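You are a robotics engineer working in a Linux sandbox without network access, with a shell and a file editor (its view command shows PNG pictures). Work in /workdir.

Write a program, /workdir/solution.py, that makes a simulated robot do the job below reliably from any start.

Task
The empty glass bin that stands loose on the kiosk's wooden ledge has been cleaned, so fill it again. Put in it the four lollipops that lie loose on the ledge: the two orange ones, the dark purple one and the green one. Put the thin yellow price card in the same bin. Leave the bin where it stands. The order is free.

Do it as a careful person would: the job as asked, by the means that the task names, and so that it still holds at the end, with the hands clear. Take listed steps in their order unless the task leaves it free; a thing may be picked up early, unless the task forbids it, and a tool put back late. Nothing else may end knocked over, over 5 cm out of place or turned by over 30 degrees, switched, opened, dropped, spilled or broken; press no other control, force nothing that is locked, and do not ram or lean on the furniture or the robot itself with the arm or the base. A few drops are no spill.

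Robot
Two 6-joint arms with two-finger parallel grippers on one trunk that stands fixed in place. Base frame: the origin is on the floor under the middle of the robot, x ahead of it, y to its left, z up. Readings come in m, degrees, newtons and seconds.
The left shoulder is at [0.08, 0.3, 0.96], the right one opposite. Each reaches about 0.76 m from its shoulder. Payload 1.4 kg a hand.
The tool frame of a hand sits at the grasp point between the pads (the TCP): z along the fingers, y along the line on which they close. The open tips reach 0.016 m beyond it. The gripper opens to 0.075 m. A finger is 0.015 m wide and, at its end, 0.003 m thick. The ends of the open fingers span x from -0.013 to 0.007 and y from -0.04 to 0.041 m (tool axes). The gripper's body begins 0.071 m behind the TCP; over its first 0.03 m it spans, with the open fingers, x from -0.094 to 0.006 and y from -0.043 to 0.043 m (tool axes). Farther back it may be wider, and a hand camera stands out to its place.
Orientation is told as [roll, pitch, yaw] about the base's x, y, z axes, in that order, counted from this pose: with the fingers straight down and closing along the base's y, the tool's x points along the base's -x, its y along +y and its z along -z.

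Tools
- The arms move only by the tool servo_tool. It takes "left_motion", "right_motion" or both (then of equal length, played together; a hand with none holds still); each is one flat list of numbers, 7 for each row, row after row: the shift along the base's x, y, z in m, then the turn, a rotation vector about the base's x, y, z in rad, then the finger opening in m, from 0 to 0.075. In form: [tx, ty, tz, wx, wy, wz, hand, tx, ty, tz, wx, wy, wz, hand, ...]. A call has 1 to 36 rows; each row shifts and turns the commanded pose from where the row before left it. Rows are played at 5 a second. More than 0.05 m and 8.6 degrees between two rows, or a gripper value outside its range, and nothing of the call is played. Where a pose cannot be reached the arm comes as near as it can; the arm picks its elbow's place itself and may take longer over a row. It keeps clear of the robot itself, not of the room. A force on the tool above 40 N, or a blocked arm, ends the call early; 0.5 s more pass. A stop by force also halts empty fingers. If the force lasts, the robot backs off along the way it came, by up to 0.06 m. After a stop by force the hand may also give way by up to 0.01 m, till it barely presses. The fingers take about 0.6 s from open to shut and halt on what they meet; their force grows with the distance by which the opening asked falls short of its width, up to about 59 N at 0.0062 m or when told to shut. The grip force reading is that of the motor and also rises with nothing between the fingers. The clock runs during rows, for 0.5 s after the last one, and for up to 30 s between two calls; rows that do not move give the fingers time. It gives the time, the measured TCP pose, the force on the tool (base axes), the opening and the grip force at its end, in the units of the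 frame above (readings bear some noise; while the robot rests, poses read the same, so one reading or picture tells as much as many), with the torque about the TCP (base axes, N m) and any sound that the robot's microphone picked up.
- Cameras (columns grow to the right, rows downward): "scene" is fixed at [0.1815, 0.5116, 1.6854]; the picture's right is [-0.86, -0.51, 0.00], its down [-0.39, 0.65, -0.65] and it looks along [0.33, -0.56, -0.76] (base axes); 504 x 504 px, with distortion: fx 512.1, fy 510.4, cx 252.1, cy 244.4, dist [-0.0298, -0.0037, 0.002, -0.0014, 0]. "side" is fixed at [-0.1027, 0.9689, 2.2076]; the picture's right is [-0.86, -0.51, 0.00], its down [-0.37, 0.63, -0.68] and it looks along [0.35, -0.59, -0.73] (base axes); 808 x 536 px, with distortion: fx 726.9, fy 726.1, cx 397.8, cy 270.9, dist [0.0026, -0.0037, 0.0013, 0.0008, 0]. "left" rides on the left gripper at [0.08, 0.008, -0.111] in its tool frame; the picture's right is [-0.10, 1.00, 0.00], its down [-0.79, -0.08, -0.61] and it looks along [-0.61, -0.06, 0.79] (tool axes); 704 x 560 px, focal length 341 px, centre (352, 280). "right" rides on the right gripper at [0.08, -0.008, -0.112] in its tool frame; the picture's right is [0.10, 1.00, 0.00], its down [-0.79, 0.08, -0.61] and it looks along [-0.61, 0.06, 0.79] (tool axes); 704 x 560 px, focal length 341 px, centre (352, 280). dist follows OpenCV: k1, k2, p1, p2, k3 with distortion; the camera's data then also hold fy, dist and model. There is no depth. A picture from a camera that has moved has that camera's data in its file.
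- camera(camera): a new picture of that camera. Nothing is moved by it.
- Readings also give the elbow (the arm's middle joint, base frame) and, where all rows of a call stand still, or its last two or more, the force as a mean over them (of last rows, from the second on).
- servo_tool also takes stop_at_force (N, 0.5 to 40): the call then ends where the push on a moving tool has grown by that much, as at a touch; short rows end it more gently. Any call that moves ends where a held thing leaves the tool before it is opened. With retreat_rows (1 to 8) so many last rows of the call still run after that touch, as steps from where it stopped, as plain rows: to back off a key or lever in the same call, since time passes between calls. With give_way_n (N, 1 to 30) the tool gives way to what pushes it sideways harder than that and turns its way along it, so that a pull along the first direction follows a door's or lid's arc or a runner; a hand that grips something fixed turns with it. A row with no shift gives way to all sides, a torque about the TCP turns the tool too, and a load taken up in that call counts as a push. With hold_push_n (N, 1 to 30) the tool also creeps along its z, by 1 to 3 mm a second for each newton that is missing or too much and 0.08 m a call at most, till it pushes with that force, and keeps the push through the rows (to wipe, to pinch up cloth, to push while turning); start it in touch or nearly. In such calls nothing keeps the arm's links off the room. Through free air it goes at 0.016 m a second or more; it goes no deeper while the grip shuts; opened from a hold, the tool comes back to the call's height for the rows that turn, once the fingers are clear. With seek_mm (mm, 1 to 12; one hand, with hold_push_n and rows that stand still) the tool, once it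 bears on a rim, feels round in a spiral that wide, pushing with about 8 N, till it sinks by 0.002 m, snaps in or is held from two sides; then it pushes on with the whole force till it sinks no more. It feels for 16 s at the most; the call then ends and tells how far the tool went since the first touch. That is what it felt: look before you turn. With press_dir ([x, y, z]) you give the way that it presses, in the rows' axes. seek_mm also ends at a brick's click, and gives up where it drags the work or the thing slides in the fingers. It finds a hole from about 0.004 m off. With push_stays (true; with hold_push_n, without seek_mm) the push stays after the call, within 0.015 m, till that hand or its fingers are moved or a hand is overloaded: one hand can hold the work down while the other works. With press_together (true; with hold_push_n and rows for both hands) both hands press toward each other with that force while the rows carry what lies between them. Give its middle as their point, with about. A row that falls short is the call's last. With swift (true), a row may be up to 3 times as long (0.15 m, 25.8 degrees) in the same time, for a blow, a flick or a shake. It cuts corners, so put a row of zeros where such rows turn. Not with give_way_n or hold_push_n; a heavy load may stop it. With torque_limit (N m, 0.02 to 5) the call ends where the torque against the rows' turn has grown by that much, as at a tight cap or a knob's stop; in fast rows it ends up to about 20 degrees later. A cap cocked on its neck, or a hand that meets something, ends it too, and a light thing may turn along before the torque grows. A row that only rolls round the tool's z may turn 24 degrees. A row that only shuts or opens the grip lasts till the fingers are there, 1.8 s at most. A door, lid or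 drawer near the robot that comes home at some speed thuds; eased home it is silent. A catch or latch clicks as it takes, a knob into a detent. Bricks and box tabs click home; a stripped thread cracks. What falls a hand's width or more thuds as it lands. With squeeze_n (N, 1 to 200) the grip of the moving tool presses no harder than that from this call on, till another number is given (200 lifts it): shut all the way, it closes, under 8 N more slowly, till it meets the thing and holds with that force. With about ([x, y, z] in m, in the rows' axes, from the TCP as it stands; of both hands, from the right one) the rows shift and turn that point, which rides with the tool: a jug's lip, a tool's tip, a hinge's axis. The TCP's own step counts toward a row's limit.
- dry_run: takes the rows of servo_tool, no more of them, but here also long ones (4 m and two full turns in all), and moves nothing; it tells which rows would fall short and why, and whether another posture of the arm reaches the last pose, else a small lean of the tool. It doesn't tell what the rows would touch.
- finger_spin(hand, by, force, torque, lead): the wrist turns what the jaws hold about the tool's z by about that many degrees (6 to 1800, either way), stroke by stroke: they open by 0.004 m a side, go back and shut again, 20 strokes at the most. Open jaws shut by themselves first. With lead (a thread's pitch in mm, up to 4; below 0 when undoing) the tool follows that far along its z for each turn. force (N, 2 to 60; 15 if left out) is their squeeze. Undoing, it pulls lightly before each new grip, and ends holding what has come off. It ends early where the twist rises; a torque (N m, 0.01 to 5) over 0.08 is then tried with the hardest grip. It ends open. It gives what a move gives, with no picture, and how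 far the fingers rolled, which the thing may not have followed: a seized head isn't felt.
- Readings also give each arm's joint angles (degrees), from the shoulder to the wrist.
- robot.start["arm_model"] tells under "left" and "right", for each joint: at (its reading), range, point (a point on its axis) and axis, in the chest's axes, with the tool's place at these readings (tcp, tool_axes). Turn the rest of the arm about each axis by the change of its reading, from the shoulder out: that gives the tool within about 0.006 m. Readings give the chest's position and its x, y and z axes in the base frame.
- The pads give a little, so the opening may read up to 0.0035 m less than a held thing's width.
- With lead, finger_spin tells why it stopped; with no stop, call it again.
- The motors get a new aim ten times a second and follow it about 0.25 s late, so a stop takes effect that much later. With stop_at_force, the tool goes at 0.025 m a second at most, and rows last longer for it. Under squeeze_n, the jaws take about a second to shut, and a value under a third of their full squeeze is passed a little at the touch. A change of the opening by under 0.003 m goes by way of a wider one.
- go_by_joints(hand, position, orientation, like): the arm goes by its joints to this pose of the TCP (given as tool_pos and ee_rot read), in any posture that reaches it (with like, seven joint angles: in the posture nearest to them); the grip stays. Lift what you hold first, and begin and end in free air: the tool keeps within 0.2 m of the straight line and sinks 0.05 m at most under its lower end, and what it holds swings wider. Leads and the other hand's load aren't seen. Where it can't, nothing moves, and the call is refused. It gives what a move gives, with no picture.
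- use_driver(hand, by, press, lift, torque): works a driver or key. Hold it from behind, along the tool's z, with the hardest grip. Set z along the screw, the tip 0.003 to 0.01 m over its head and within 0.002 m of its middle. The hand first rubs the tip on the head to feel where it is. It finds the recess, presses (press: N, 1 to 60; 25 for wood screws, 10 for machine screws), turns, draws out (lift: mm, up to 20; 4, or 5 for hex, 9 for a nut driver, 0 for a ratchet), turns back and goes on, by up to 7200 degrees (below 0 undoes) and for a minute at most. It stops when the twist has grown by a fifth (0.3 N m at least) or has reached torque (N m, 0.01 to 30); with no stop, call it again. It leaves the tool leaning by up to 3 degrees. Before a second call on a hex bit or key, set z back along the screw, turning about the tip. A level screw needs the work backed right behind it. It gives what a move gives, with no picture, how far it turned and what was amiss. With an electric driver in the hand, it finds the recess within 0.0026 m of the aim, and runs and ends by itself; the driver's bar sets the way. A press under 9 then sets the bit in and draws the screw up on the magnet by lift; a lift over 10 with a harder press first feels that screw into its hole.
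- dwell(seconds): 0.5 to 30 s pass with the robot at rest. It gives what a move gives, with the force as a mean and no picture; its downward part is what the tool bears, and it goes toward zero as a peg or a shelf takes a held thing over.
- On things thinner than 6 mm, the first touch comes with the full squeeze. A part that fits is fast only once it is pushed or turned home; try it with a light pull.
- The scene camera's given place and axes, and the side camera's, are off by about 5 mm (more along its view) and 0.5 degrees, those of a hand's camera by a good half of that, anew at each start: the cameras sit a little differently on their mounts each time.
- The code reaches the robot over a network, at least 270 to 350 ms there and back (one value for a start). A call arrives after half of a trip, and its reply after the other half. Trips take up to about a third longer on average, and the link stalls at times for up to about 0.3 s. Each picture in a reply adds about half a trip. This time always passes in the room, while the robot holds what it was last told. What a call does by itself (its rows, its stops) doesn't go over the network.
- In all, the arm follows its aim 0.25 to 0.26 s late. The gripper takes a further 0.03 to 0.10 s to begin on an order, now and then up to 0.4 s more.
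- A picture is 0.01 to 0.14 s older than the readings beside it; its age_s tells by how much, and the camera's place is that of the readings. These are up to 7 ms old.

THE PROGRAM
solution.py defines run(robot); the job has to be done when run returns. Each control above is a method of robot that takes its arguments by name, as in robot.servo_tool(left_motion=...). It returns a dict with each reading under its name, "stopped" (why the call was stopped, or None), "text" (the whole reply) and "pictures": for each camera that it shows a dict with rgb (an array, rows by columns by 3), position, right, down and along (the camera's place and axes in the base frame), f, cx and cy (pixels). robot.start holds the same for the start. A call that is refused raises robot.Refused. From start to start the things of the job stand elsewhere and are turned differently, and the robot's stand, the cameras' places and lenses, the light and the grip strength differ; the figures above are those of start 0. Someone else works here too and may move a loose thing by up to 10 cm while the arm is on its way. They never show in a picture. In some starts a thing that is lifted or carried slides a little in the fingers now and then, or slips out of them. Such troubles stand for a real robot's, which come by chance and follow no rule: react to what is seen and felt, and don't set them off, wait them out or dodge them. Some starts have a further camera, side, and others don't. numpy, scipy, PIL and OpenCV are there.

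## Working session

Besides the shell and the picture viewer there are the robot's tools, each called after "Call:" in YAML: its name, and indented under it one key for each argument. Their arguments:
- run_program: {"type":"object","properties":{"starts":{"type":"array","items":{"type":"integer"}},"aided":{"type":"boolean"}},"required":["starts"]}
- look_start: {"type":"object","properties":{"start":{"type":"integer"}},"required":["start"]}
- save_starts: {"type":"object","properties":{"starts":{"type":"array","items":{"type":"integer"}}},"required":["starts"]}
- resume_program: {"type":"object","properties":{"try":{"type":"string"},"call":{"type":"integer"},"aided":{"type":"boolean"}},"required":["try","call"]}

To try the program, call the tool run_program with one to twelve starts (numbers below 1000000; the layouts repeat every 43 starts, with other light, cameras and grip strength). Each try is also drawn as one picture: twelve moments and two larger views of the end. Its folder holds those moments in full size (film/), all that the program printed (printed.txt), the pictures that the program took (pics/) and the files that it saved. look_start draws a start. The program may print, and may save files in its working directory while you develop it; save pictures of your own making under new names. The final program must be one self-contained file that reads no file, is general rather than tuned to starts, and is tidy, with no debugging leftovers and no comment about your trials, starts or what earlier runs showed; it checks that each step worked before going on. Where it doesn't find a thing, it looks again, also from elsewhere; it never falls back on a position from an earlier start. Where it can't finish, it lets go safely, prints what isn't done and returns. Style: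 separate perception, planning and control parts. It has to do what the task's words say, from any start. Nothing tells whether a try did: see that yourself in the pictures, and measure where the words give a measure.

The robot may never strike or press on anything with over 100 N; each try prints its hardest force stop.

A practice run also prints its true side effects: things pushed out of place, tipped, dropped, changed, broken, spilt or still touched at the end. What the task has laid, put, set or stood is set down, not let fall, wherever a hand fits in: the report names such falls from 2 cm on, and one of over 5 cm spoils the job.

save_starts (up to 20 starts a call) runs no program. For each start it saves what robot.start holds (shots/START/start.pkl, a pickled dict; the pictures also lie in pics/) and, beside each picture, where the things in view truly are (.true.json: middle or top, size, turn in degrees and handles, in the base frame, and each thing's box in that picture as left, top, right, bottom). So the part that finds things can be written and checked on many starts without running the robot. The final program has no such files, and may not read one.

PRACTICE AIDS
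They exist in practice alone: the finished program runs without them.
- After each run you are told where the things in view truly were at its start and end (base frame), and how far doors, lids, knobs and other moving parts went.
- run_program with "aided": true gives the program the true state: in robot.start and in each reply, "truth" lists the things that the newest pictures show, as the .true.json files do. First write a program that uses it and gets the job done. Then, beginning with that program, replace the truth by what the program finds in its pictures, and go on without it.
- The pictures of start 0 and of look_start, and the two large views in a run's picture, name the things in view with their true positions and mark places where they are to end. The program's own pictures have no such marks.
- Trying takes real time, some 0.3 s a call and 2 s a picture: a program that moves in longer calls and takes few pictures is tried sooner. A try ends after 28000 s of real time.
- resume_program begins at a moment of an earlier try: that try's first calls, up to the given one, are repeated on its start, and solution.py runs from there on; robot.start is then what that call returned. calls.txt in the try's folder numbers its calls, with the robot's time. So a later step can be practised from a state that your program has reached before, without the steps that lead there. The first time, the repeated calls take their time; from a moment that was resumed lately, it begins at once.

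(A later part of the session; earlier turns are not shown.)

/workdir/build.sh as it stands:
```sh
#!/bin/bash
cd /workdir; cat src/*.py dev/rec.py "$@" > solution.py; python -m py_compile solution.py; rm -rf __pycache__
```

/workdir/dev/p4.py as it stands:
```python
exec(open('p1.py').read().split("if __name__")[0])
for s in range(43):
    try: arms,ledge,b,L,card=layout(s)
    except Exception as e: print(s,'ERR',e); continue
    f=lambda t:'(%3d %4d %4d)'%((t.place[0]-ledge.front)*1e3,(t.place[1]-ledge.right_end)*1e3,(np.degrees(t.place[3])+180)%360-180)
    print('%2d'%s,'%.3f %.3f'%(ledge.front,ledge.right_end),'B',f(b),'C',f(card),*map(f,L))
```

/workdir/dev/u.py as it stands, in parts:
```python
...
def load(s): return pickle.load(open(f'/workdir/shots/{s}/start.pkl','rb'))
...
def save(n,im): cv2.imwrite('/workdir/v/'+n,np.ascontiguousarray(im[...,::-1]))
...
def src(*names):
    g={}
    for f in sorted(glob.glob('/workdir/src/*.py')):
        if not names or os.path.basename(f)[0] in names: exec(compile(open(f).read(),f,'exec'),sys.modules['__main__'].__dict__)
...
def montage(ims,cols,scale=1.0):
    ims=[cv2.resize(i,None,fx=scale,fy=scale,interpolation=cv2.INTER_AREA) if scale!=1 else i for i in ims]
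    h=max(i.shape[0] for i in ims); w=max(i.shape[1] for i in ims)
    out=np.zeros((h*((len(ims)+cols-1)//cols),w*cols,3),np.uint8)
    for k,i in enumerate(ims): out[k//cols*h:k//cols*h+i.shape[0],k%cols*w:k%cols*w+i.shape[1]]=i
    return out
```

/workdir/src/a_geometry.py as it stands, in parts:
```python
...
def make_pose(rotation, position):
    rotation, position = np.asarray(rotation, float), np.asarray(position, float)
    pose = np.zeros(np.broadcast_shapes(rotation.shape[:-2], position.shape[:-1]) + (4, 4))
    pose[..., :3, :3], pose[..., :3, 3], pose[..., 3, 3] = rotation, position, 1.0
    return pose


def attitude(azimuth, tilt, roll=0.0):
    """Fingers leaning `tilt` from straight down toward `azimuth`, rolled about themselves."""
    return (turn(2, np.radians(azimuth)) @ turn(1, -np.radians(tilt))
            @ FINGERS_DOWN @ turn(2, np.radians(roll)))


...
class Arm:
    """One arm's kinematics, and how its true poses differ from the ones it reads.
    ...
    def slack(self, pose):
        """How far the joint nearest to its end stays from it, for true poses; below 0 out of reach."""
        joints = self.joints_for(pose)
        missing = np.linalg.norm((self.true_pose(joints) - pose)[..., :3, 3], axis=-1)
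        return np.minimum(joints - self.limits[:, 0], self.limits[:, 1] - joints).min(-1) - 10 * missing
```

```bash
cd /workdir; ls runs | tail -20; cat runs/011_start51/dbg.txt | tail -70; cat dev/m.py; cat dev/mkres.py
```

```text
008_start1
008_start10
008_start12
008_start2
008_start22
008_start28
008_start37
008_start4
008_start5
008_start6
008_start8
008_start9
009_start5
010_start5
011_start44
011_start45
011_start47
011_start51
011_start55
011_start71
[c277 p102] find lollipop 12 [ 0.624 -0.004  0.949  0.231] 0.60; [0.601 0.023 0.949 6.283] 0.55; [ 0.59  -0.017  0.949  5.984] 0.54; [0.632 0.041 0.949 5.878] 0.49; next 0.00
[c277 p102] find card-in 12 next 0.42
[c277 p102] find lollipop 12 [0.604 0.023 0.945 6.29 ] 0.43; next 0.41
[c277 p102] find card 12 [ 0.586 -0.161  0.931  1.502] 0.71; next 0.49
[c277 p102] DRAG left [ 0.586 -0.161  0.931  1.502] -37/71/0 1.2 o0.000 -37/71/0 0.0 [ 0.563 -0.152  0.942]
[c277 p102] DRAG right [ 0.586 -0.161  0.931  1.502] 16/41/0 0.7 o0.000 16/41/0 0.0 [ 0.566 -0.163  0.947]
[c281 p104] find card 2 next 0.52
[c281 p104] PRINT Setback: a card isn't where it was.
[c307 p116] find bin 12 [0.625 0.002 0.93  2.818] 0.52; next 0.00
[c307 p116] find lollipop 12 [ 0.624 -0.003  0.949  0.206] 0.67; [ 0.59  -0.017  0.949  5.972] 0.60; [0.599 0.022 0.949 0.   ] 0.59; [0.632 0.042 0.949 5.878] 0.55; next 0.00
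[c307 p116] find card-in 12 next 0.35
[c307 p116] find lollipop 12 [0.635 0.043 0.945 5.878] 0.47; [0.602 0.022 0.945 6.308] 0.42; [0.634 0.001 0.945 0.193] 0.42; [ 0.589 -0.014  0.945  5.953] 0.42; next 0.26
[c307 p116] find card 12 [ 0.586 -0.16   0.931  1.477] 0.71; next 0.41
[c307 p116] DRAG left [ 0.586 -0.16   0.931  1.477] -40/71/0 1.2 o0.000 -40/71/0 0.0 [ 0.563 -0.151  0.942]
[c307 p116] DRAG right [ 0.586 -0.16   0.931  1.477] 13/41/0 0.7 o0.000 13/41/0 0.0 [ 0.566 -0.162  0.947]
[c311 p118] find card 2 [ 0.586 -0.161  0.931  1.502] 0.62; next 0.23
[c311 p118] DRAG right [ 0.586 -0.161  0.931  1.502] 9/41/0 0.7 o0.000 9/41/0 0.0 [ 0.566 -0.162  0.947]
[c318 p118] entered [-1.1  1.4 -1.9] [0.  0.2 0.2] F [2.9, 0.8, -1.2] lows [-1, -3, 4, 0, -4, -2]
[c319 p118] press [ 601.2 -160.1  947.3] [7.9, 2.2, 2.6] 25 945 -25) d(631 -31 943 -17)
[c320 p118] rub [-0.012  0.   ] [ 598.3 -159.1  947.1] [5.2, 1.1, 2.8] 25 945 -25) d(631 -31 943 -17)
[c321 p119] refine card 1 [ 0.593 -0.156  0.931  1.502] d [9.8 3.8 0.  0. ] 0.48
[c322 p119] rub [-0.012 -0.002] [ 589.7 -159.3  946.2] [5.0, 0.1, 4.5] 25 945 -25) d(631 -31 943 -17)
[c323 p120] refine card 1 [ 0.591 -0.156  0.931  1.508] d [7.1 0.4 0.  0.4] 0.48
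[c324 p120] rub [-0.012 -0.002] [ 580.1 -160.4  946.1] [5.8, 0.6, 5.1] 25 945 -25) d(631 -31 943 -17)
[c325 p121] refine card 1 [ 0.589 -0.156  0.931  1.502] d [ 7.5  1.1  0.  -0.4] 0.46
[c326 p121] rub [-0.012 -0.002] [ 570.4 -161.7  945.4] [4.5, 1.4, 4.8] 25 945 -25) d(631 -31 943 -17)
[c327 p122] refine card 1 [ 0.578 -0.156  0.931  1.508] d [-1.1  1.9  0.   0.4] 0.32
[c328 p122] rub [-0.012 -0.003] [ 560.9 -163.3  944.5] [3.1, 0.4, 4.7] 25 945 -25) d(631 -31 943 -17)
[c329 p123] refine card 1 [ 0.575 -0.156  0.931  1.515] d [6.4 1.5 0.  0.4] 0.34
[c330 p123] rub [-0.012 -0.003] [ 550.8 -165.2  944.5] [3.5, 1.8, 5.2] 25 945 -25) d(631 -31 943 -17)
[c331 p124] refine card 1 [ 0.573 -0.156  0.931  1.515] d [7.5 1.9 0.  0. ] 0.34
[c332 p124] rub [-0.011 -0.004] [ 546.8 -166.6  943.6] [5.5, 0.3, 4.1] 25 945 -25) d(631 -31 943 -17)
[c333 p125] refine card 1 [ 0.57  -0.156  0.931  1.521] d [1.1 1.5 0.  0.4] 0.33
[c334 p125] rub [0.014 0.004] [ 547.6 -166.4  942.3] [-8.8, -3.3, 6.8] 25 945 -25) d(631 -31 943 -17)
[c335 p125] ease_off [ 540.5 -168.7  944.5] [-2.6, -1.7, -0.3] 25 945 -25) d(631 -31 943 -17)
[c340 p127] find card 2 [ 0.591 -0.163  0.931  1.496] 0.57; next 0.00
[c340 p127] DRAG right [ 0.591 -0.163  0.931  1.496] 11/42/0 0.7 o0.000 11/42/0 0.0 [ 0.565 -0.165  0.947]
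[c344 p127] entered [-0.6 -1.2 -1.1] [ 0.   0.1 -0.1] F [8.9, 3.2, 1.3] lows [-3, -2, -1]
[c345 p127] press [ 604.1 -164.7  947. ] [5.0, 1.2, 3.0] 25 945 -25) d(631 -31 943 -17)
[c346 p127] rub [-0.012 -0.   ] [ 601.5 -163.3  947. ] [5.2, 1.6, 3.1] 25 945 -25) d(631 -31 943 -17)
[c347 p128] refine card 1 [ 0.597 -0.157  0.931  1.508] d [8.2 4.1 0.  0.7] 0.46
[c348 p128] rub [-0.012 -0.002] [ 594.6 -164.4  946.2] [4.9, 1.6, 5.2] 25 945 -25) d(631 -31 943 -17)
[c349 p129] refine card 1 [ 0.595 -0.156  0.931  1.496] d [ 5.3  2.3  0.  -0.7] 0.42
[c350 p129] rub [-0.012 -0.002] [ 585.5 -166.   945.4] [5.5, 0.5, 4.4] 25 945 -25) d(631 -31 943 -17)
[c351 p130] refine card 1 [ 0.594 -0.156  0.931  1.496] d [7.5 1.9 0.  0. ] 0.42
[c352 p130] rub [-0.012 -0.002] [ 576.4 -167.9  945.4] [6.2, 0.6, 5.6] 25 945 -25) d(631 -31 943 -17)
[c353 p131] refine card 1 [ 0.592 -0.156  0.931  1.502] d [7.5 1.5 0.  0.4] 0.38
[c354 p131] rub [-0.012 -0.002] [ 566.2 -169.8  944.5] [4.6, 0.6, 5.6] 25 945 -25) d(631 -31 943 -17)
[c355 p132] refine card 1 [ 0.59  -0.156  0.931  1.496] d [ 8.2  1.9  0.  -0.4] 0.35
[c356 p132] rub [-0.012 -0.002] [ 556.1 -171.7  943.9] [3.8, 0.3, 5.5] 25 945 -25) d(631 -31 943 -17)
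[c357 p133] refine card 1 [ 0.572 -0.156  0.931  1.602] d [-8.2  1.9  0.   6.1] 0.28
[c358 p133] rub [0.012 0.002] [ 563.7 -169.7  943.7] [-3.7, -1.0, 5.4] 25 945 -25) d(631 -31 943 -17)
[c359 p133] ease_off [ 553.2 -172.5  945.3] [-0.2, -0.1, 0.4] 25 945 -25) d(631 -31 943 -17)
[c364 p135] find card 2 next 0.52
[c364 p135] PRINT Setback: a card isn't where it was.
[c390 p147] find bin 12 [0.627 0.002 0.93  2.818] 0.49; next 0.00
[c390 p147] find lollipop 12 [ 0.625 -0.003  0.949  0.218] 0.64; [ 0.59  -0.018  0.949  5.99 ] 0.60; [0.602 0.024 0.949 0.006] 0.47; next 0.35
[c390 p147] find card-in 12 next 0.63
[c390 p147] find lollipop 12 [ 0.626 -0.007  0.945  0.268] 0.45; [ 0.592 -0.02   0.945  5.984] 0.43; next 0.36
[c390 p147] find card 12 [ 0.594 -0.159  0.931  1.508] 0.67; next 0.47
[c390 p147] DRAG left [ 0.594 -0.159  0.931  1.508] -33/72/0 1.2 o0.000 -33/72/0 0.0 [ 0.562 -0.151  0.942]
[c390 p147] DRAG right [ 0.594 -0.159  0.931  1.508] 15/43/0 0.7 o0.000 15/43/0 0.0 [ 0.565 -0.161  0.947]
[c394 p149] find card 2 next 0.52
[c394 p149] PRINT Setback: a card isn't where it was.
[c420 p161] find bin 12 [0.627 0.001 0.93  2.811] 0.47; next 0.00
[c420 p161] find lollipop 12 [ 0.625 -0.004  0.949  0.243] 0.61; [0.601 0.022 0.949 0.019] 0.56; [ 0.59  -0.018  0.949  5.99 ] 0.54; [0.632 0.041 0.949 5.878] 0.48; next 0.00
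[c420 p161] find card-in 12 next 0.43
[c420 p161] find lollipop 12 [0.605 0.023 0.945 6.29 ] 0.44; [0.637 0.038 0.945 5.94 ] 0.43; next 0.40
[c420 p161] find card 12 [ 0.594 -0.159  0.931  1.502] 0.71; next 0.48
[c421 p161] PRINT Not seen in the bin: the price card.
from u import *
d=sys.argv[1]; cols=int(sys.argv[2]); sc=float(sys.argv[3])
files=sorted([f for f in glob.glob(f'/workdir/runs/{d}/pics/*.png') if not os.path.basename(f).startswith('000')],key=lambda f:int(os.path.basename(f).split('_')[0]))
ims=[]
for a in sys.argv[4:]:
    r=a.split('-')
    for k in range(int(r[0]),int(r[-1])+1):
        im=cv2.imread(files[k-1])[...,::-1].copy()
        if im.shape[0]==560: im=im[:400,82:622].copy()
        cv2.putText(im,str(k),(5,25),0,0.9,(255,255,0),2); ims.append(im)
save('m.png',montage(ims,cols,sc))
"""usage: mkres.py run experiment.py : solution.py that restores the calibration of that run"""
import pickle,sys,base64,subprocess,re
st,log,notes=pickle.load(open(f'/workdir/runs/{sys.argv[1]}/rec.pkl','rb'))
cal=[n for n in notes if n[0]=='cal'][-1]
b=[l for l in open(f'/workdir/runs/{sys.argv[1]}/dbg.txt') if 'find bin' in l][-1]
b=[float(x) for x in re.search(r'find bin \[(.*?)\]',b).group(1).split()]
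st={k:v for k,v in st.items() if k not in('truth','text')}
blob=base64.b64encode(pickle.dumps((st,cal[1],cal[2],b))).decode()
open('/tmp/res.py','w').write(f'''
import base64
def restored(robot):
    st,cal,ledge,b=pickle.loads(base64.b64decode("{blob}"))
    now=robot.start; robot.start=st; job=Job(robot); job.rig.reply=now
    for h,a in job.rig.arms.items():
        a.errors,a.levelling=cal[h]; job.rig.asked_opening[h]=float(np.clip(now[h+"_opening"],0,0.075))
    job.space=Space(Ledge(*ledge),Thing(BIN,np.array(b),1))
    return job
def true_card(r):
    t=[t for t in r['truth'] if t['name']=='price card'][0]; return np.r_[t['centre'],np.radians(t['yaw'])]
''')
subprocess.run(['/workdir/build.sh','/tmp/res.py',sys.argv[2]])
```

```bash
cd /workdir/dev; python m.py 011_start51 3 0.9 117-122; cp ../v/m.png ../v/m1.png; python m.py 011_start51 2 1.0 103-104 148-149; cp ../v/m.png ../v/m2.png
```

```text
(no output)
```

View /workdir/v/m1.png

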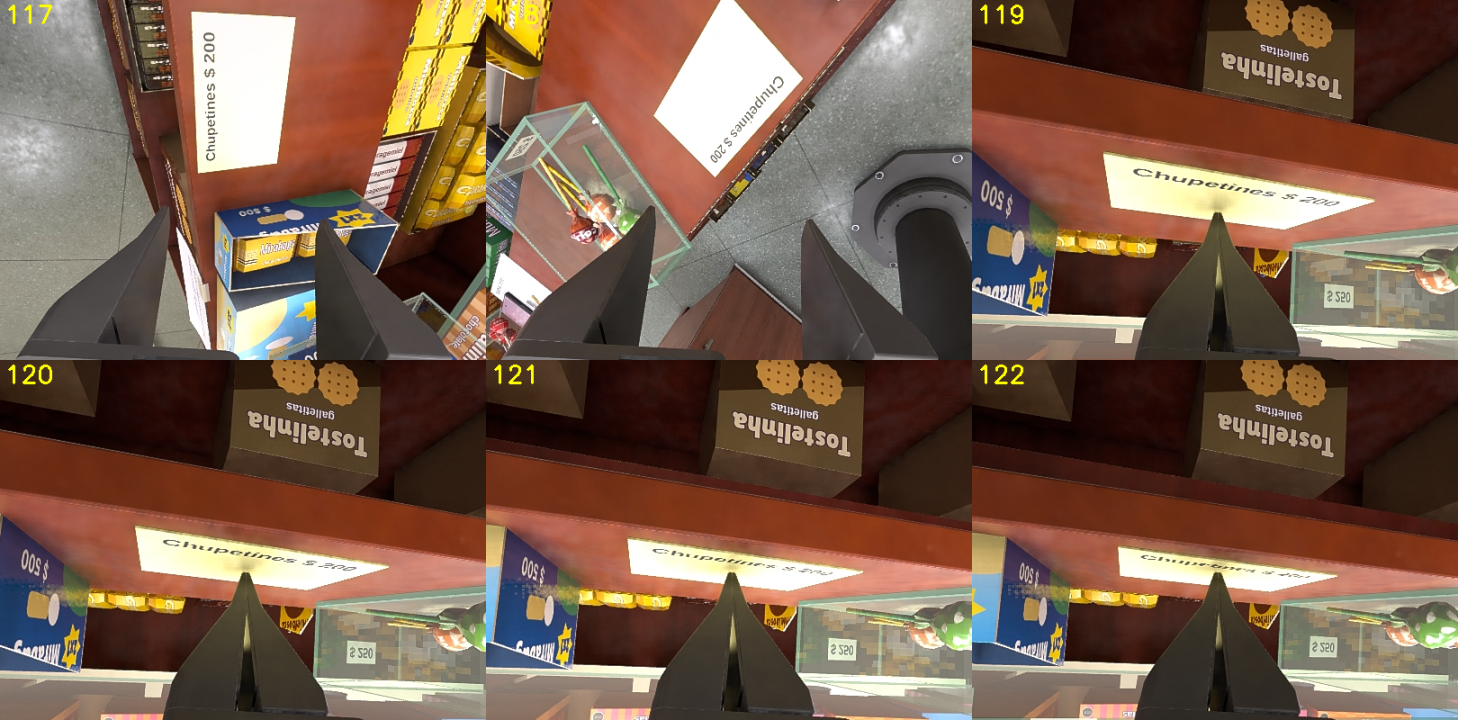

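View /workdir/v/m2.png

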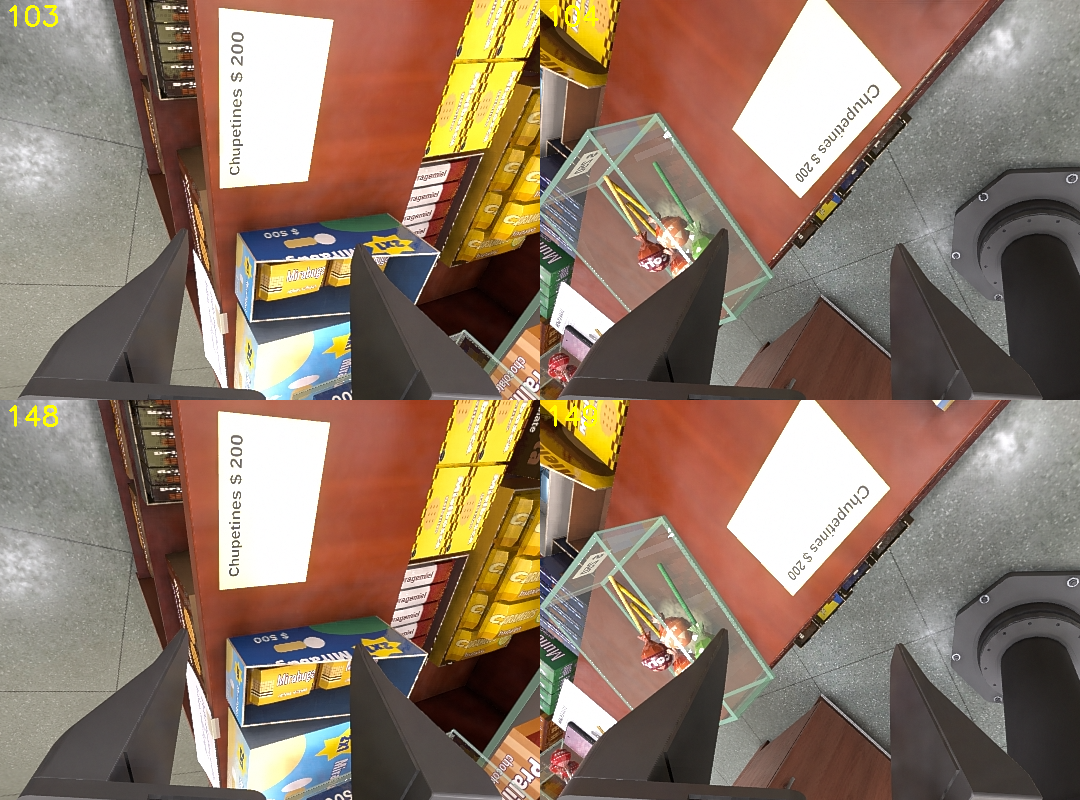

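```bash
cd /workdir/dev; cat u.py | head -60; cat st8.py; ls ../runs/011_start51/pics | sed -n '236,246p'; python - <<'E'
from u import *
files=sorted([f for f in glob.glob('/workdir/runs/011_start51/pics/*.png') if not os.path.basename(f).startswith('000')],key=lambda f:int(os.path.basename(f).split('_')[0]))
ims=[cv2.resize(cv2.imread(files[k-1])[190:280,300:410,::-1],None,fx=4,fy=4,interpolation=cv2.INTER_CUBIC) for k in (119,120,121,122,123,124,128,129)]
save('m.png',montage(ims,4,0.9))
E
```

```text
import pickle,json,cv2,numpy as np
def load(s): return pickle.load(open(f'/workdir/shots/{s}/start.pkl','rb'))
def truth(s):
    T={}
    for c in ['scene','side','left','right']:
        try: t=json.load(open(f'/workdir/shots/{s}/pics/000_{c}.true.json'))['things']
        except: continue
        for x in t:
            T[(x['name'],tuple(x.get('centre',x.get('top'))))]=x
    return list(T.values())
def project(p,P):
    P=np.asarray(P,float)
    d=P-np.asarray(p['position'])
    z=d@np.asarray(p['along']); x=d@np.asarray(p['right'])/z; y=d@np.asarray(p['down'])/z
    if p.get('dist') is not None:
        k1,k2,p1,p2,k3=p['dist']; r2=x*x+y*y
        k=1+k1*r2+k2*r2*r2+k3*r2**3
        x,y=x*k+2*p1*x*y+p2*(r2+2*x*x), y*k+p1*(r2+2*y*y)+2*p2*x*y
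    return np.stack([p['cx']+p['f']*x,p['cy']+p.get('fy',p['f'])*y],-1)
def top(p,z=0.93,x0=0.42,x1=0.82,y0=-0.42,y1=0.42,res=0.001):
    X,Y=np.meshgrid(np.arange(x1,x0,-res),np.arange(y1,y0,-res),indexing='ij')
    uv=project(p,np.stack([X,Y,np.full_like(X,z)],-1)).astype(np.float32)
    return cv2.remap(p['rgb'],uv[...,0],uv[...,1],cv2.INTER_CUBIC)
def save(n,im): cv2.imwrite('/workdir/v/'+n,np.ascontiguousarray(im[...,::-1]))
def box_edges(c,sx,sy,z0,z1,yaw):
    a=np.radians(yaw); R=np.array([[np.cos(a),-np.sin(a)],[np.sin(a),np.cos(a)]])
    q=np.array([[1,1],[-1,1],[-1,-1],[1,-1]])*[sx/2,sy/2]@R.T+np.array(c[:2])
    lo=np.c_[q,np.full(4,z0)]; hi=np.c_[q,np.full(4,z1)]
    return [(lo[i],lo[(i+1)%4]) for i in range(4)]+[(hi[i],hi[(i+1)%4]) for i in range(4)]+[(lo[i],hi[i]) for i in range(4)]
def draw_edges(im,p,E,col,k=1,off=(0,0)):
    for a,b in E:
        P=np.linspace(a,b,12)
        if ((P-p['position'])@p['along']).min()<0.01: continue
        uv=(project(p,P)-off+0.5)*k-0.5
        cv2.polylines(im,[(uv*16).astype(np.int32)],False,col,1,cv2.LINE_AA,4)
def runlog(d): return pickle.load(open(f'/workdir/runs/{d}/log.pkl','rb'))
import glob,os
def src(*names):
    g={}
    for f in sorted(glob.glob('/workdir/src/*.py')):
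        if not names or os.path.basename(f)[0] in names: exec(compile(open(f).read(),f,'exec'),sys.modules['__main__'].__dict__)
import sys
def rec(d):
    """start, log, notes with pictures put back"""
    st,log,notes=pickle.load(open(f'/workdir/runs/{d}/rec.pkl','rb'))
    files=sorted(glob.glob(f'/workdir/runs/{d}/pics/*.png'),key=lambda f:int(os.path.basename(f).split('_')[0]))
    pics=[(c,p) for n,kw,r in log for c,p in r['pictures'].items()]
    for (c,p),f in zip(pics,files[len(files)-len(pics):]):
        assert f.endswith(c+'.png'),(f,c)
        p['rgb']=cv2.imread(f)[...,::-1].copy(); p['file']=f
    return st,log,notes
def montage(ims,cols,scale=1.0):
    ims=[cv2.resize(i,None,fx=scale,fy=scale,interpolation=cv2.INTER_AREA) if scale!=1 else i for i in ims]
    h=max(i.shape[0] for i in ims); w=max(i.shape[1] for i in ims)
    out=np.zeros((h*((len(ims)+cols-1)//cols),w*cols,3),np.uint8)
    for k,i in enumerate(ims): out[k//cols*h:k//cols*h+i.shape[0],k%cols*w:k%cols*w+i.shape[1]]=i
    return out
from u import *
import time,re
src()
np.set_printoptions(linewidth=200,suppress=True,precision=3)
exec(open('p1.py').read().split('def att')[1].split("if __name__")[0].join(['def att','']))
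def things(T):
    out={'lol':[]}
    for t in T:
        n=t['name']
        if n=='price card': out['card']=t
        elif 'glass bin' in n and 'top' in t and abs(t['top'][1])<0.25 and t['top'][2]<0.95: out['bin']=t
        elif 'lollipop' in n and abs(t['centre'][1])<0.33 and t['centre'][2]<1.0: out['lol'].append(t)
    return out
def head(t): return np.array([*(np.array(t['centre'])-0.0352*heading(np.radians(t['yaw'])))[:2],t['centre'][2]+0.0055,np.radians(t['yaw'])])
def state(d,pics=True):
    st,log,notes=rec(d) if pics else pickle.load(open(f'/workdir/runs/{d}/rec.pkl','rb'))
    cal=[n for n in notes if n[0]=='cal'][-1]; arms={h:Arm(st,h) for h in HANDS}
    for h,a in arms.items(): a.errors,a.levelling=cal[1][h]
    b=[l for l in open(f'/workdir/runs/{d}/dbg.txt') if 'find bin' in l][-1]
    b=np.array([float(x) for x in re.search(r'find bin \[(.*?)\]',b).group(1).split()]); b[2]=0.93
    V=[]; last=st
    if pics:
      for i,(n,kw,r) in enumerate(log):
        for c,p in r['pictures'].items():
            if c in HANDS:
                v=View(p,arms[c],last[c+'_opening']); v.call=i+1; v.truth=things(r.get('truth',[])); V.append(v)
                if len(V)<=len(cal[3]): v.wobble=cal[3][len(V)-1]; v.locate()
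        if n!='camera': last=r
    return st,log,notes,arms,Space(Ledge(*cal[2]),Thing(BIN,b,1)),V
346_right.png
348_right.json
348_right.png
351_right.json
351_right.png
353_right.json
353_right.png
355_right.json
355_right.png
366_right.json
366_right.png
```

View /workdir/v/m.png

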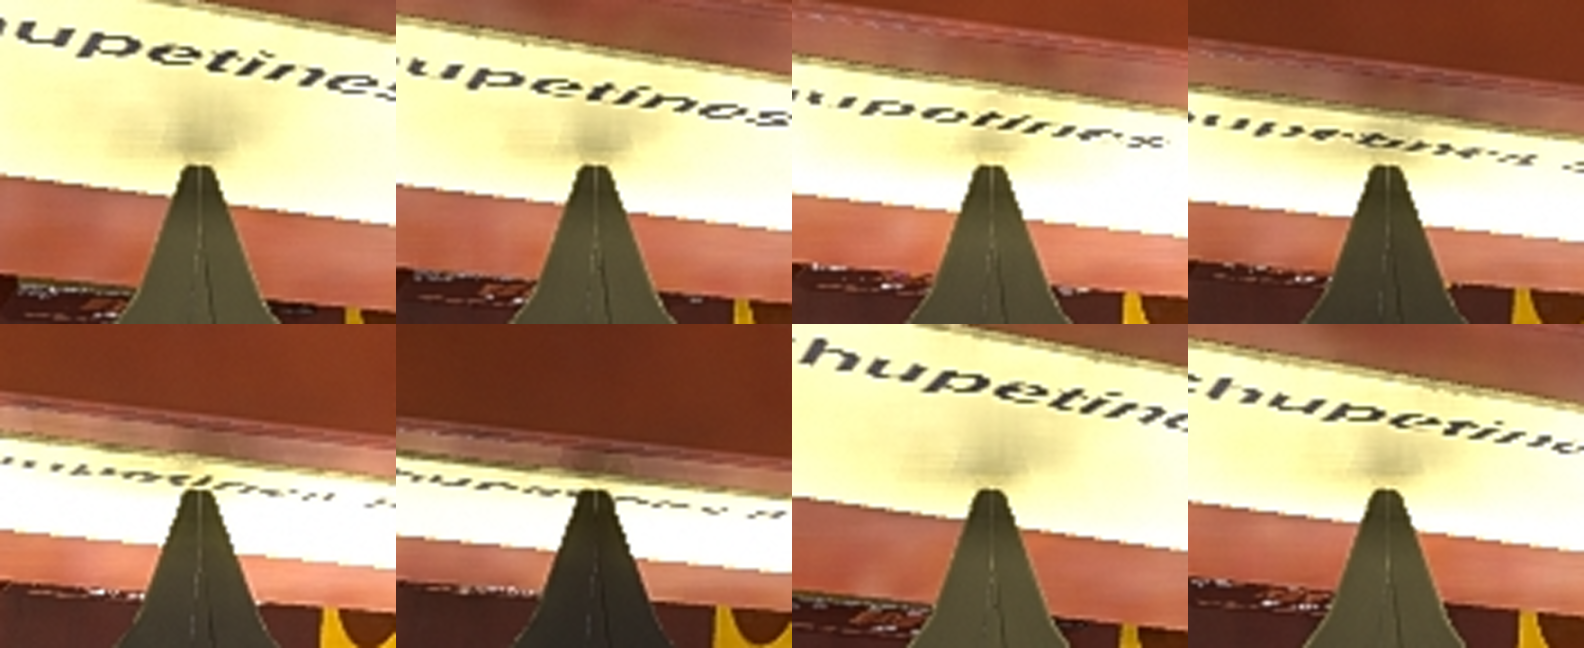

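```bash
cd /workdir; cp solution.py /tmp/solution_dev011.py; grep -n -E "press|rub|DRAG|ease" runs/011_start44/dbg.txt runs/011_start47/dbg.txt | cut -c1-150 | head -40; sed -n '316,322p' runs/011_start51/calls.txt | cut -c1-200
cat > solution.py <<'E'
import numpy as np
np.set_printoptions(linewidth=200, suppress=True, precision=1)
def run(robot):
    def card():
        r=robot.camera(camera='right')
        t=[t for t in r['truth'] if t['name']=='price card']
        return (np.array(t[0]['centre'])*1e3, t[0]['yaw']) if t else None
    def go(tag,step,n,**k):
        r=robot.servo_tool(right_motion=(list(step)+[0,0,0,0.0])*n,**k)
        print(tag,np.array(r['right_tool_pos'])*1e3,r['right_ee_rot'],r['right_contact_force'],r['stopped'],card())
        return r
    print(card())
    for N in (3,6,10):
        P=dict(hold_push_n=N,press_dir=[0,0,-1])
        r=go('press%d'%N,[0,0,0],8,**P)
        if N==3: print(r['text'])
        go('rub',[-0.002,0,0],6,**P)
        go('rub',[-0.002,0,0],4,**P)
    go('plain',[0,0,0],3)
    go('plain',[0,0,-0.002],3)
    go('plain',[-0.002,0,0],4)
    for k in range(5): go('up',[0,0,0.003],3)
E
```

```text
runs/011_start44/dbg.txt:19:[c82 p32] release left 0.0358
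runs/011_start44/dbg.txt:32:[c106 p38] release left 0.0359
runs/011_start44/dbg.txt:45:[c131 p44] release right 0.0368
runs/011_start44/dbg.txt:58:[c161 p50] release left 0.0361
runs/011_start44/dbg.txt:70:[c214 p74] DRAG left [ 0.546 -0.184  0.931  1.571] -41/68/0 1.5 o0.000 -41/68/0 0.0 [ 0.523 -0.173  0.943]
runs/011_start44/dbg.txt:71:[c214 p74] DRAG right [ 0.546 -0.184  0.931  1.571] 5/31/0 0.9 o0.000 5/31/0 0.0 [ 0.527 -0.184  0.948]
runs/011_start44/dbg.txt:73:[c218 p76] DRAG right [ 0.546 -0.185  0.931  1.571] 2/31/0 1.0 o0.000 2/31/0 0.0 [ 0.527 -0.185  0.948]
runs/011_start44/dbg.txt:75:[c223 p76] press [ 559.7 -186.   948.1] [5.3, 2.3, 3.6] 6 25 946 -35) d(590 32 951 31)
runs/011_start44/dbg.txt:76:[c224 p76] rub [-0.012  0.   ] [ 558.6 -185.4  947.6] [5.9, 2.1, 4.6] 6 25 946 -35) d(590 32 951 31)
runs/011_start44/dbg.txt:78:[c226 p77] rub [-0.012  0.   ] [ 555.6 -184.5  947.3] [7.5, 0.7, 4.4] 6 25 946 -35) d(590 32 951 31)
runs/011_start44/dbg.txt:80:[c228 p78] rub [-0.012 -0.   ] [ 547.1 -184.   946.9] [4.8, -0.1, 3.5] 6 25 946 -35) d(590 32 951 31)
runs/011_start44/dbg.txt:82:[c230 p79] rub [-0.012  0.   ] [ 538.1 -183.8  946.8] [6.8, 0.8, 4.0] 6 25 946 -35) d(590 32 951 31)
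runs/011_start44/dbg.txt:84:[c232 p80] rub [-0.011 -0.001] [ 528.5 -184.1  946.5] [5.3, 0.0, 4.4] 6 25 946 -35) d(590 32 951 31)
runs/011_start44/dbg.txt:86:[c234 p81] rub [0.014 0.001] [ 529.5 -184.7  945.2] [-5.8, -1.8, 6.8] 6 25 946 -35) d(590 32 951 31)
runs/011_start44/dbg.txt:87:[c235 p81] ease_off [ 516.  -187.8  948.1] [-7.0, -2.7, -0.5] 6 25 946 -35) d(590 32 951 31)
runs/011_start44/dbg.txt:96:[c259 p86] release right 0.0222
runs/011_start47/dbg.txt:19:[c82 p32] release left 0.0361
runs/011_start47/dbg.txt:32:[c110 p38] release right 0.0363
runs/011_start47/dbg.txt:45:[c132 p44] release right 0.0362
runs/011_start47/dbg.txt:58:[c158 p50] release left 0.0353
runs/011_start47/dbg.txt:70:[c211 p74] DRAG left [ 0.484 -0.232  0.931  1.571] -36/68/0 2.3 o0.000 -36/68/0 0.0 [ 0.46  -0.187  0.942]
runs/011_start47/dbg.txt:71:[c211 p74] DRAG right [ 0.484 -0.232  0.931  1.571] -6/21/0 1.5 o0.000 -6/21/0 0.0 [ 0.467 -0.196  0.948]
runs/011_start47/dbg.txt:73:[c215 p76] DRAG right [ 0.484 -0.235  0.931  1.565] -10/21/0 1.8 o0.000 -10/21/0 0.0 [ 0.467 -0.191  0.948]
runs/011_start47/dbg.txt:75:[c219 p76] press [ 498.4 -234.4  946.5] [6.3, 1.6, 4.6] 3 955 -133) d(549 -48 957 152)
runs/011_start47/dbg.txt:76:[c220 p76] rub [-0.007  0.01 ] [ 497.6 -230.6  946.9] [5.2, -0.4, 4.5] 3 955 -133) d(549 -48 957 152)
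runs/011_start47/dbg.txt:78:[c222 p77] rub [-0.007  0.009] [ 495.9 -224.8  946.6] [5.5, -0.1, 4.8] 3 955 -133) d(549 -48 957 152)
runs/011_start47/dbg.txt:80:[c224 p78] rub [-0.008  0.009] [ 491.9 -216.1  945.7] [5.4, -0.7, 5.1] 3 955 -133) d(549 -48 957 152)
runs/011_start47/dbg.txt:82:[c226 p79] rub [-0.008  0.009] [ 486.2 -206.5  946.2] [5.5, -0.4, 6.2] 3 955 -133) d(549 -48 957 152)
runs/011_start47/dbg.txt:84:[c228 p80] rub [-0.009  0.008] [ 479.  -198.4  945.7] [4.5, -1.5, 4.9] 3 955 -133) d(549 -48 957 152)
runs/011_start47/dbg.txt:86:[c230 p81] rub [-0.01   0.007] [ 471.1 -189.9  945.3] [4.9, -0.2, 6.0] 3 955 -133) d(549 -48 957 152)
runs/011_start47/dbg.txt:88:[c232 p82] rub [-0.007  0.002] [ 466.  -186.4  944.8] [5.2, -0.6, 4.8] 3 955 -133) d(549 -48 957 152)
runs/011_start47/dbg.txt:90:[c234 p83] rub [ 0.012 -0.003] [ 466.9 -187.9  944.2] [-4.9, -1.2, 5.1] 3 955 -133) d(549 -48 957 152)
runs/011_start47/dbg.txt:91:[c235 p83] ease_off [ 454.6 -186.9  950.7] [-4.5, -2.1, -1.7] 3 955 -133) d(549 -48 957 152)
runs/011_start47/dbg.txt:100:[c258 p88] release right 0.0222
316 892.1 s servo_tool
317 893.2 s servo_tool
318 894.3 s servo_tool
319 896.8 s servo_tool
320 899.1 s servo_tool
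321 899.4 s camera
322 901.8 s servo_tool
```

Call:
resume_program:
  try: "011_start51"
  call: 318
  aided: true

```text
start 51: the program ran to its end; ended at 928 s after 35 calls; force stops 0; side effects: lollipop was let fall 2 cm into its place; dotted lollipop was let fall 3 cm into its place; picture: runs/012_start51/film.png
truly, at the start (base frame, m): price card middle [0.592, -0.166, 0.931], turned 86.0 degrees; $ 250 glass bin top [0.634, -0.002, 0.934], turned 72.0 degrees; lollipop middle [0.615, 0.148, 0.939], turned -30.0 degrees; lollipop middle [0.634, 0.191, 0.939], turned -15.0 degrees; lollipop middle [0.685, -0.19, 0.939], turned -74.0 degrees; dotted lollipop middle [0.683, 0.232, 0.939], turned 16.0 degrees; taped note middle [0.547, -0.425, 0.878]; chocolate wafer middle [0.607, -0.287, 0.941], turned -4.0 degrees; key fob middle [0.617, 0.291, 0.936], turned -125.0 degrees; chocolate wafer middle [0.607, -0.287, 0.957], turned -4.0 degrees; delivery note middle [0.652, 0.319, 0.93]; blue wafer carton middle [0.64, -0.289, 0.964], turned -94.0 degrees; brass door key middle [0.658, 0.308, 0.932], turned to -0.0 degrees (shut -35.0, open 100.0); delivery note middle [0.658, 0.326, 0.931]; sealed wafer carton middle [0.632, -0.399, 0.958], turned -94.0 degrees; steel door key middle [0.66, 0.317, 0.934], turned to 0.0 degrees (shut -35.0, open 100.0)
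truly, at the end (base frame, m): price card middle [0.599, -0.164, 0.931], turned 86.0 degrees; $ 250 glass bin top [0.656, 0.001, 0.934], turned 58.0 degrees; lollipop middle [0.685, 0.001, 0.943], turned -13.0 degrees; lollipop middle [0.615, -0.029, 0.943], turned -40.0 degrees; lollipop middle [0.644, 0.012, 0.975], turned -30.0 degrees; dotted lollipop middle [0.666, -0.035, 0.943], turned -22.0 degrees; chocolate wafer middle [0.607, -0.287, 0.957], turned -4.0 degrees; chocolate wafer middle [0.607, -0.287, 0.941], turned -4.0 degrees; blue wafer carton middle [0.64, -0.289, 0.964], turned -94.0 degrees; chocolate wafer middle [0.674, -0.291, 0.957], turned -4.0 degrees; glass bin middle [0.656, 0.001, 0.962], turned 58.0 degrees; alfajor pack middle [0.778, -0.184, 0.875], turned -90.0 degrees; alfajor pack middle [0.778, -0.106, 0.875], turned -90.0 degrees; chocolate slab middle [0.662, -0.356, 1.072], turned 180.0 degrees; yellow alfajor tray middle [0.8, -0.144, 0.895], turned -180.0 degrees; sealed wafer carton middle [0.632, -0.399, 0.958], turned -94.0 degrees
truly, parts that move: brass door key turns from -35 (shut) to 100 (open) degrees: -0 at the start, -0 to -0 on the way, -0 at the end; steel door key turns from -35 (shut) to 100 (open) degrees: 0 at the start, 0 to 0 on the way, 0 at the end
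2]
left_moment: [-0.01, 0.0, 0.02]
left_opening: 0.0751
left_grip_force: 0.1
left_joint angles: [-18.2, -3.0, 0.0, 91.5, 79.7, 89.9, 0.3]
left_elbow: [0.0651, 0.3004, 1.2254]
right_tool_pos: [0.6101, -0.1646, 0.9453]
right_ee_rot: [-4.6, -42.3, 14.6]
right_contact_force: [6.4, 1.6, 4.2]
right_mean force: [7.94, 2.19, 2.98]
right_moment: [-0.05, 0.04, 0.01]
right_opening: 0.0
right_grip_force: 32.8
right_joint angles: [15.3, 38.9, 0.0, 67.9, 30.9, 95.1, 0.5]
right_elbow: [0.2396, -0.2505, 1.1663]
right joints allow a turn about the tool's z of: [120.0, -120.0]
chest position: [0.0001, 0.0002, 0.9603]
chest axes: [[1.0, 0.0, 0.0001], [0.0, 1.0, 0.0], [-0.0001, 0.0, 1.0]]
rub [ 606.8 -163.3  944.3] [-4.5, -45.3, 14.6] [7.9, 2.1, 4.5] None (array([ 599., -164.,  931.]), 86.0)
rub [ 601.5 -162.4  944. ] [-4.5, -46.1, 14.6] [8.4, 1.1, 5.3] None (array([ 599., -164.,  931.]), 86.0)
press6 [ 606.9 -160.8  942.9] [-4.4, -48.1, 14.5] [4.3, 0.4, 5.2] None (array([ 599., -164.,  931.]), 86.0)
rub [ 600.5 -160.   942.6] [-4.4, -50.0, 14.4] [7.6, 0.6, 5.8] None (array([ 599., -164.,  931.]), 86.0)
rub [ 595.6 -159.3  941.9] [-4.3, -50.9, 14.3] [7.1, 0.3, 6.6] None (array([ 599., -164.,  931.]), 86.0)
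press10 [ 600.3 -157.2  940.6] [-4.1, -53.0, 14.2] [1.0, -0.4, 7.4] None (array([ 599., -164.,  931.]), 86.0)
rub [ 598.9 -154.6  939.5] [-3.9, -56.1, 13.9] [3.8, -0.2, 7.8] None (array([ 599., -164.,  931.]), 86.0)
rub [ 596.  -152.8  938.7] [-3.6, -57.4, 13.6] [4.3, -0.2, 8.5] None (array([ 599., -164.,  931.]), 86.0)
plain [ 595.2 -153.1  938.7] [-3.6, -57.3, 13.6] [6.3, 2.2, 8.7] None (array([ 599., -164.,  931.]), 86.0)
plain [ 602.1 -151.8  945.9] [-3.5, -60.0, 13.3] [-0.3, 0.2, 0.4] stopped in row 3 (right hand): the arm was blocked (hand on something outside); the commanded pose is now the measured one (array([ 599., -164.,  931.]), 86.0)
plain [ 594.2 -152.8  942.2] [-3.6, -59.0, 13.5] [4.8, 0.4, -0.2] None (array([ 599., -164.,  931.]), 86.0)
up [ 590.1 -153.6  942.7] [-3.7, -58.1, 13.7] [0.7, -0.4, -2.1] None (array([ 599., -164.,  931.]), 86.0)
up [ 586.9 -154.   945. ] [-3.8, -56.9, 13.8] [0.3, 0.3, -1.7] None (array([ 599., -164.,  931.]), 86.0)
up [ 587.7 -153.4  954.1] [-3.8, -57.0, 13.9] [-0.6, 0.3, -3.1] None (array([ 599., -164.,  931.]), 86.0)
up [ 587.3 -153.2  964. ] [-3.8, -57.0, 13.9] [-1.7, -1.6, -2.6] None (array([ 599., -164.,  931.]), 86.0)
up [ 587.  -153.3  971.7] [-3.8, -57.0, 13.9] [-0.3, -0.3, -2.3] None (array([ 599., -164.,  931.]), 86.0)
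```

```bash
cd /workdir/dev; head -c 1500 ../runs/012_start51/printed.txt | head -5; cat p1.py | head -40; python - <<'E'
from u import *
src()
st=load(8)
A=Arm(st,'right')
print(np.degrees(A.limits).round(0), A.links, A.base, A.tcp_from_wrist)
for x in (0.58,0.61,0.65):
  for y in (-0.16,-0.0):
    print(x,y,[(t,int(np.degrees(A.slack(make_pose(attitude(np.degrees(np.arctan2(y+0.3,x-0.06)),t),[x,y,0.947]))))) for t in (15,20,25,30,35,40,45,50,55,60)])
E
python p4.py 2>&1 | head -50
```

```text
(array([ 595., -165.,  931.]), 86.0)
press3 [ 610.1 -164.6  945.3] [-4.6, -42.3, 14.6] [6.4, 1.6, 4.2] None (array([ 599., -164.,  931.]), 86.0)
time_s: 889.0
left_tool_pos: [0.3031, 0.3791, 1.046]
left_ee_rot: [-0.2, -11.9, 18.4]
from u import *
import time
src()
np.set_printoptions(linewidth=200,suppress=True,precision=3)
def layout(s):
    d=load(s); T=truth(s); arms={h:Arm(d,h) for h in HANDS}
    lol=sorted([t for t in T if 'lollipop' in t['name'] and t['centre'][2]<0.95 and abs(t['centre'][1])<0.33],key=lambda t:t['centre'][1])
    o=[t for t in lol if abs(t['yaw']+30)<0.5 and 'dotted' not in t['name']][-1]; o=np.array(o['centre'][:2])-[0.565,0.148]
    L=[Thing(LOLLIPOP,np.r_[(np.array(t['centre'])-0.0352*heading(np.radians(t['yaw'])))[:2],0.9445,np.radians(t['yaw'])],1) for t in lol]
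    b=[t for t in T if 'glass bin' in t['name'] and 'top' in t]; b=b[0] if b else dict(top=[0.565+o[0],0.015+o[1]],yaw=-90)
    c=[t for t in T if t['name']=='price card'][0]
    return arms,Ledge(0.5+o[0],-0.255+o[1]),Thing(BIN,np.r_[b['top'][:2],0.93,np.radians(b['yaw']+90)],1),L,Thing(CARD,np.r_[c['centre'],np.radians(c['yaw'])],1)
def att(p):
    z=p[:3,2]; az=np.degrees(np.arctan2(z[1],z[0])); t=np.degrees(np.arccos(-z[2])); R=attitude(az,t).T@p[:3,:3]
    return '%d/%d/%d'%(round(az),round(t),round(np.degrees(np.arctan2(R[1,0],R[0,0]))))
if __name__=='__main__':
  for s in map(int,sys.argv[1:]):
    arms,ledge,b,L,card=layout(s); sp=Space(ledge,b); filled=[]; out=''; t0=time.time()
    while L:
        l=min(L,key=lambda l:l.position[0]); L.remove(l); h='left' if l.position[1]>b.position[1] else 'right'
        P=Planner(arms[h],sp); r=P.lollipop_to_bin(l,L,filled)
        
        f=r[1].pose@np.linalg.inv(r[0].pose)@l.frame; filled.append(Thing(LOLLIPOP,np.r_[f[:2,3],0.9485,np.arctan2(f[1,0],f[0,0])],1))
        out+=f' | {h[0]} {att(r[0].pose)} {r[0].cost:.1f}>{att(r[1].pose)} {r[1].cost:.1f} d{(f[2,3]-0.9485)*1e3:.0f}'
    print(s,out,'%.0fs'%(time.time()-t0),flush=True)
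[[ -90.   90.]
 [ -88.  118.]
 [  12.  161.]
 [ -88.   88.]
 [ -88.   88.]
 [-118.  118.]] [0.26394795 0.2522583  0.07404472] [ 0.0599 -0.3001  0.9599] [ 4.40187633e-02 -2.14514137e-05  1.66322362e-01]
0.58 -0.16 [(15, -31), (20, -19), (25, 7), (30, 26), (35, 38), (40, 48), (45, 57), (50, 65), (55, 72), (60, 70)]
0.58 -0.0 [(15, -63), (20, -51), (25, -39), (30, -27), (35, -15), (40, 15), (45, 31), (50, 42), (55, 51), (60, 59)]
0.61 -0.16 [(15, -46), (20, -34), (25, -22), (30, 0), (35, 22), (40, 36), (45, 46), (50, 55), (55, 63), (60, 70)]
0.61 -0.0 [(15, -77), (20, -65), (25, -53), (30, -41), (35, -29), (40, -17), (45, 12), (50, 28), (55, 40), (60, 48)]
0.65 -0.16 [(15, -66), (20, -55), (25, -43), (30, -30), (35, -18), (40, 10), (45, 27), (50, 39), (55, 48), (60, 56)]
0.65 -0.0 [(15, -96), (20, -84), (25, -72), (30, -60), (35, -48), (40, -36), (45, -24), (50, -12), (55, 19), (60, 32)]
 0 0.500 -0.305 B ( 64  270    0) C ( 45   70  -90) (159  165  -93) ( 34  420  -30) (150  470  -60) ( 49  455  -15)
 1 0.500 -0.255 B ( 67  266 -180) C ( 45   70  -90) (129  133 -104) (169  433  -80) ( 34  420  -30) ( 49  455  -15)
 2 0.450 -0.255 B ( 64  270    0) C ( 31   74  -98) (106  104  -74) (119  391   -2) ( 34  420  -30) ( 49  455  -15)
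 3 0.500 -0.255 B ( 64  270    0) C ( 82   55 -178) ( 93  167  -17) ( 34  420  -30) ( 49  455  -15) (125  455    0)
 4 0.450 -0.305 B ( 86  258   18) C ( 44   70  -90) (154   99  140) ( 34  420  -30) (180  475  -95) ( 49  455  -15)
 5 0.500 -0.255 B ( 87  258   85) C ( 45   70  -90) (104   98  -79) ( 34  420  -30) ( 49  455  -15) (125  474  -17)
 6 0.500 -0.255 B (126  289 -179) C ( 45   70  -90) ( 22  180  -16) ( 34  420  -30) ( 49  455  -15) (125  455    0)
 7 0.450 -0.205 B ( 64  270    0) C ( 47   83   90) (133   98  108) (127  409  -30) ( 34  420  -30) ( 49  455  -15)
 8 0.550 -0.255 B ( 83  253  162) C ( 41   89   86) (125   98  -74) ( 34  420  -30) ( 49  455  -15) ( 99  477   16)
 9 0.500 -0.255 B ( 79  268  -15) C ( 80   64  164) (165  158  -88) ( 34  420  -30) ( 49  455  -15) (125  455    0)
10 0.500 -0.255 B ( 60  274 -180) C ( 35  134  -77) (122   36  172) ( 34  420  -30) ( 49  455  -15) (125  455    0)
11 0.500 -0.255 B ( 67  248  177) C ( 45   70  -90) (101  120  -11) ( 34  420  -30) (130  444  -25) ( 49  455  -15)
12 0.550 -0.205 B ( 64  270    0) C ( 61   59   11) (109  152  160) ( 34  420  -30) (179  390   96) ( 49  455  -15)
13 0.500 -0.255 B ( 64  270    0) C ( 45   70  -90) ( 79  171  -16) ( 34  420  -30) ( 49  455  -15) (125  455    0)
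14 0.450 -0.255 B ( 64  270    0) C ( 44   70  -90) (124  148  -80) ( 34  420  -30) ( 49  455  -15) (125  455    0)
15 0.500 -0.255 B ( 64  270    0) C ( 37  113  100) (124  127  -65) ( 34  420  -30) ( 49  455  -15) (125  455    0)
16 0.500 -0.255 B (109  277  177) C ( 45   70  -90) (106  108  -82) ( 34  420  -30) ( 49  455  -15) (121  501    8)
17 0.500 -0.255 B ( 81  251  170) C ( 42   95  -86) (126  106 -104) ( 34  420  -30) ( 49  455  -15) (125  455    0)
18 0.500 -0.255 B ( 64  270    0) C ( 37   87  102) (163  126  -94) (158  416  -75) ( 34  420  -30) ( 49  455  -15)
19 0.500 -0.255 B ( 93  268   -3) C ( 45   70  -90) (164   74  149) (131  416  -35) ( 34  420  -30) ( 49  455  -15)
20 0.450 -0.305 B ( 82  249    5) C ( 44   70  -90) (144  140 -119) ( 34  420  -30) (124  400    8) ( 49  455  -15)
21 0.500 -0.255 B ( 93  258  174) C ( 28  122   95) (109  138  -90) ( 34  420  -30) ( 49  455  -15) (125  455    0)
22 0.550 -0.205 B ( 90  250  -94) C ( 73   66  178) ( 57  138   -2) ( 34  420  -30) (132  391   43) ( 49  455  -15)
23 0.500 -0.205 B ( 92  281 -176) C ( 45   69  -90) (138   71   86) ( 34  420  -30) ( 49  455  -15) (123  482   22)
24 0.450 -0.305 B ( 64  270    0) C ( 44   70  -90) (129  177 -100) ( 34  420  -30) ( 49  455  -15) (125  454    0)
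25 0.550 -0.305 B ( 62  287 -179) C ( 44   70  -90) (121  139  173) ( 34  420  -30) ( 49  455  -15) (118  465   -3)
26 0.550 -0.205 B ( 64  270    0) C ( 39   79  -96) ( 72  160   13) (159  384  -69) ( 34  420  -30) ( 49  455  -15)
27 0.450 -0.255 B ( 70  281    7) C ( 44   70  -90) (146  130  -94) ( 34  420  -30) ( 49  455  -15) (125  455    0)
28 0.550 -0.305 B (103  251  179) C ( 35   89   83) (122  156  -84) ( 34  420  -30) ( 49  455  -15) (125  456   -9)
29 0.500 -0.255 B ( 62  257   -9) C ( 33   92 -102) (113  151  -41) ( 34  420  -30) ( 49  455  -15) (125  455    0)
30 0.450 -0.305 B ( 64  270    0) C ( 44   70  -90) (162  132 -131) ( 34  420  -30) ( 49  455  -15) (125  454    0)
31 0.550 -0.255 B ( 77  263   -3) C ( 47   78 -178) ( 57  148   18) (122  394   12) ( 34  420  -30) ( 49  455  -15)
32 0.450 -0.255 B ( 69  275  179) C ( 44   70  -90) (137   47  107) ( 34  420  -30) (171  397   94) ( 49  455  -15)
33 0.500 -0.205 B ( 78  271   91) C ( 45   69  -90) (136   68   73) ( 34  420  -30) ( 49  455  -15) (118  455    2)
34 0.550 -0.305 B ( 91  238   -7) C ( 44   70  -90) (109  138  -90) ( 34  420  -30) ( 49  455  -15) (125  454    0)
35 0.500 -0.255 B ( 83  236   84) C ( 45   70  -90) (143   57  116) ( 34  420  -30) ( 49  455  -15) (123  460   28)
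36 0.500 -0.255 B ( 83  263 -167) C ( 45   70  -90) ( 71  138    9) ( 34  420  -30) ( 49  455  -15) (125  455    0)
37 0.450 -0.305 B ( 73  260  -95) C ( 44   70  -90) (102   76   74) ( 34  420  -30) (122  413  -12) ( 49  455  -15)
38 0.500 -0.255 B ( 64  270    0) C ( 35   87 -108) (148   47  120) ( 34  420  -30) ( 49  455  -15) (125  455    0)
39 0.500 -0.305 B ( 58  263   80) C ( 45   70  -90) (152   99 -103) ( 34  420  -30) (169  461  -83) ( 49  455  -15)
40 0.450 -0.255 B ( 76  266  172) C ( 44   70  -90) (160   41  108) ( 34  420  -30) (165  440  -76) ( 49  455  -15)
41 0.450 -0.305 B ( 65  265  -10) C ( 44   70  -90) (164   54   85) ( 34  420  -30) ( 49  455  -15) (125  454    0)
42 0.450 -0.255 B ( 90  261    4) C ( 44   70  -90) (164  106  123) ( 34  420  -30) ( 49  455  -15) (158  415   68)
```

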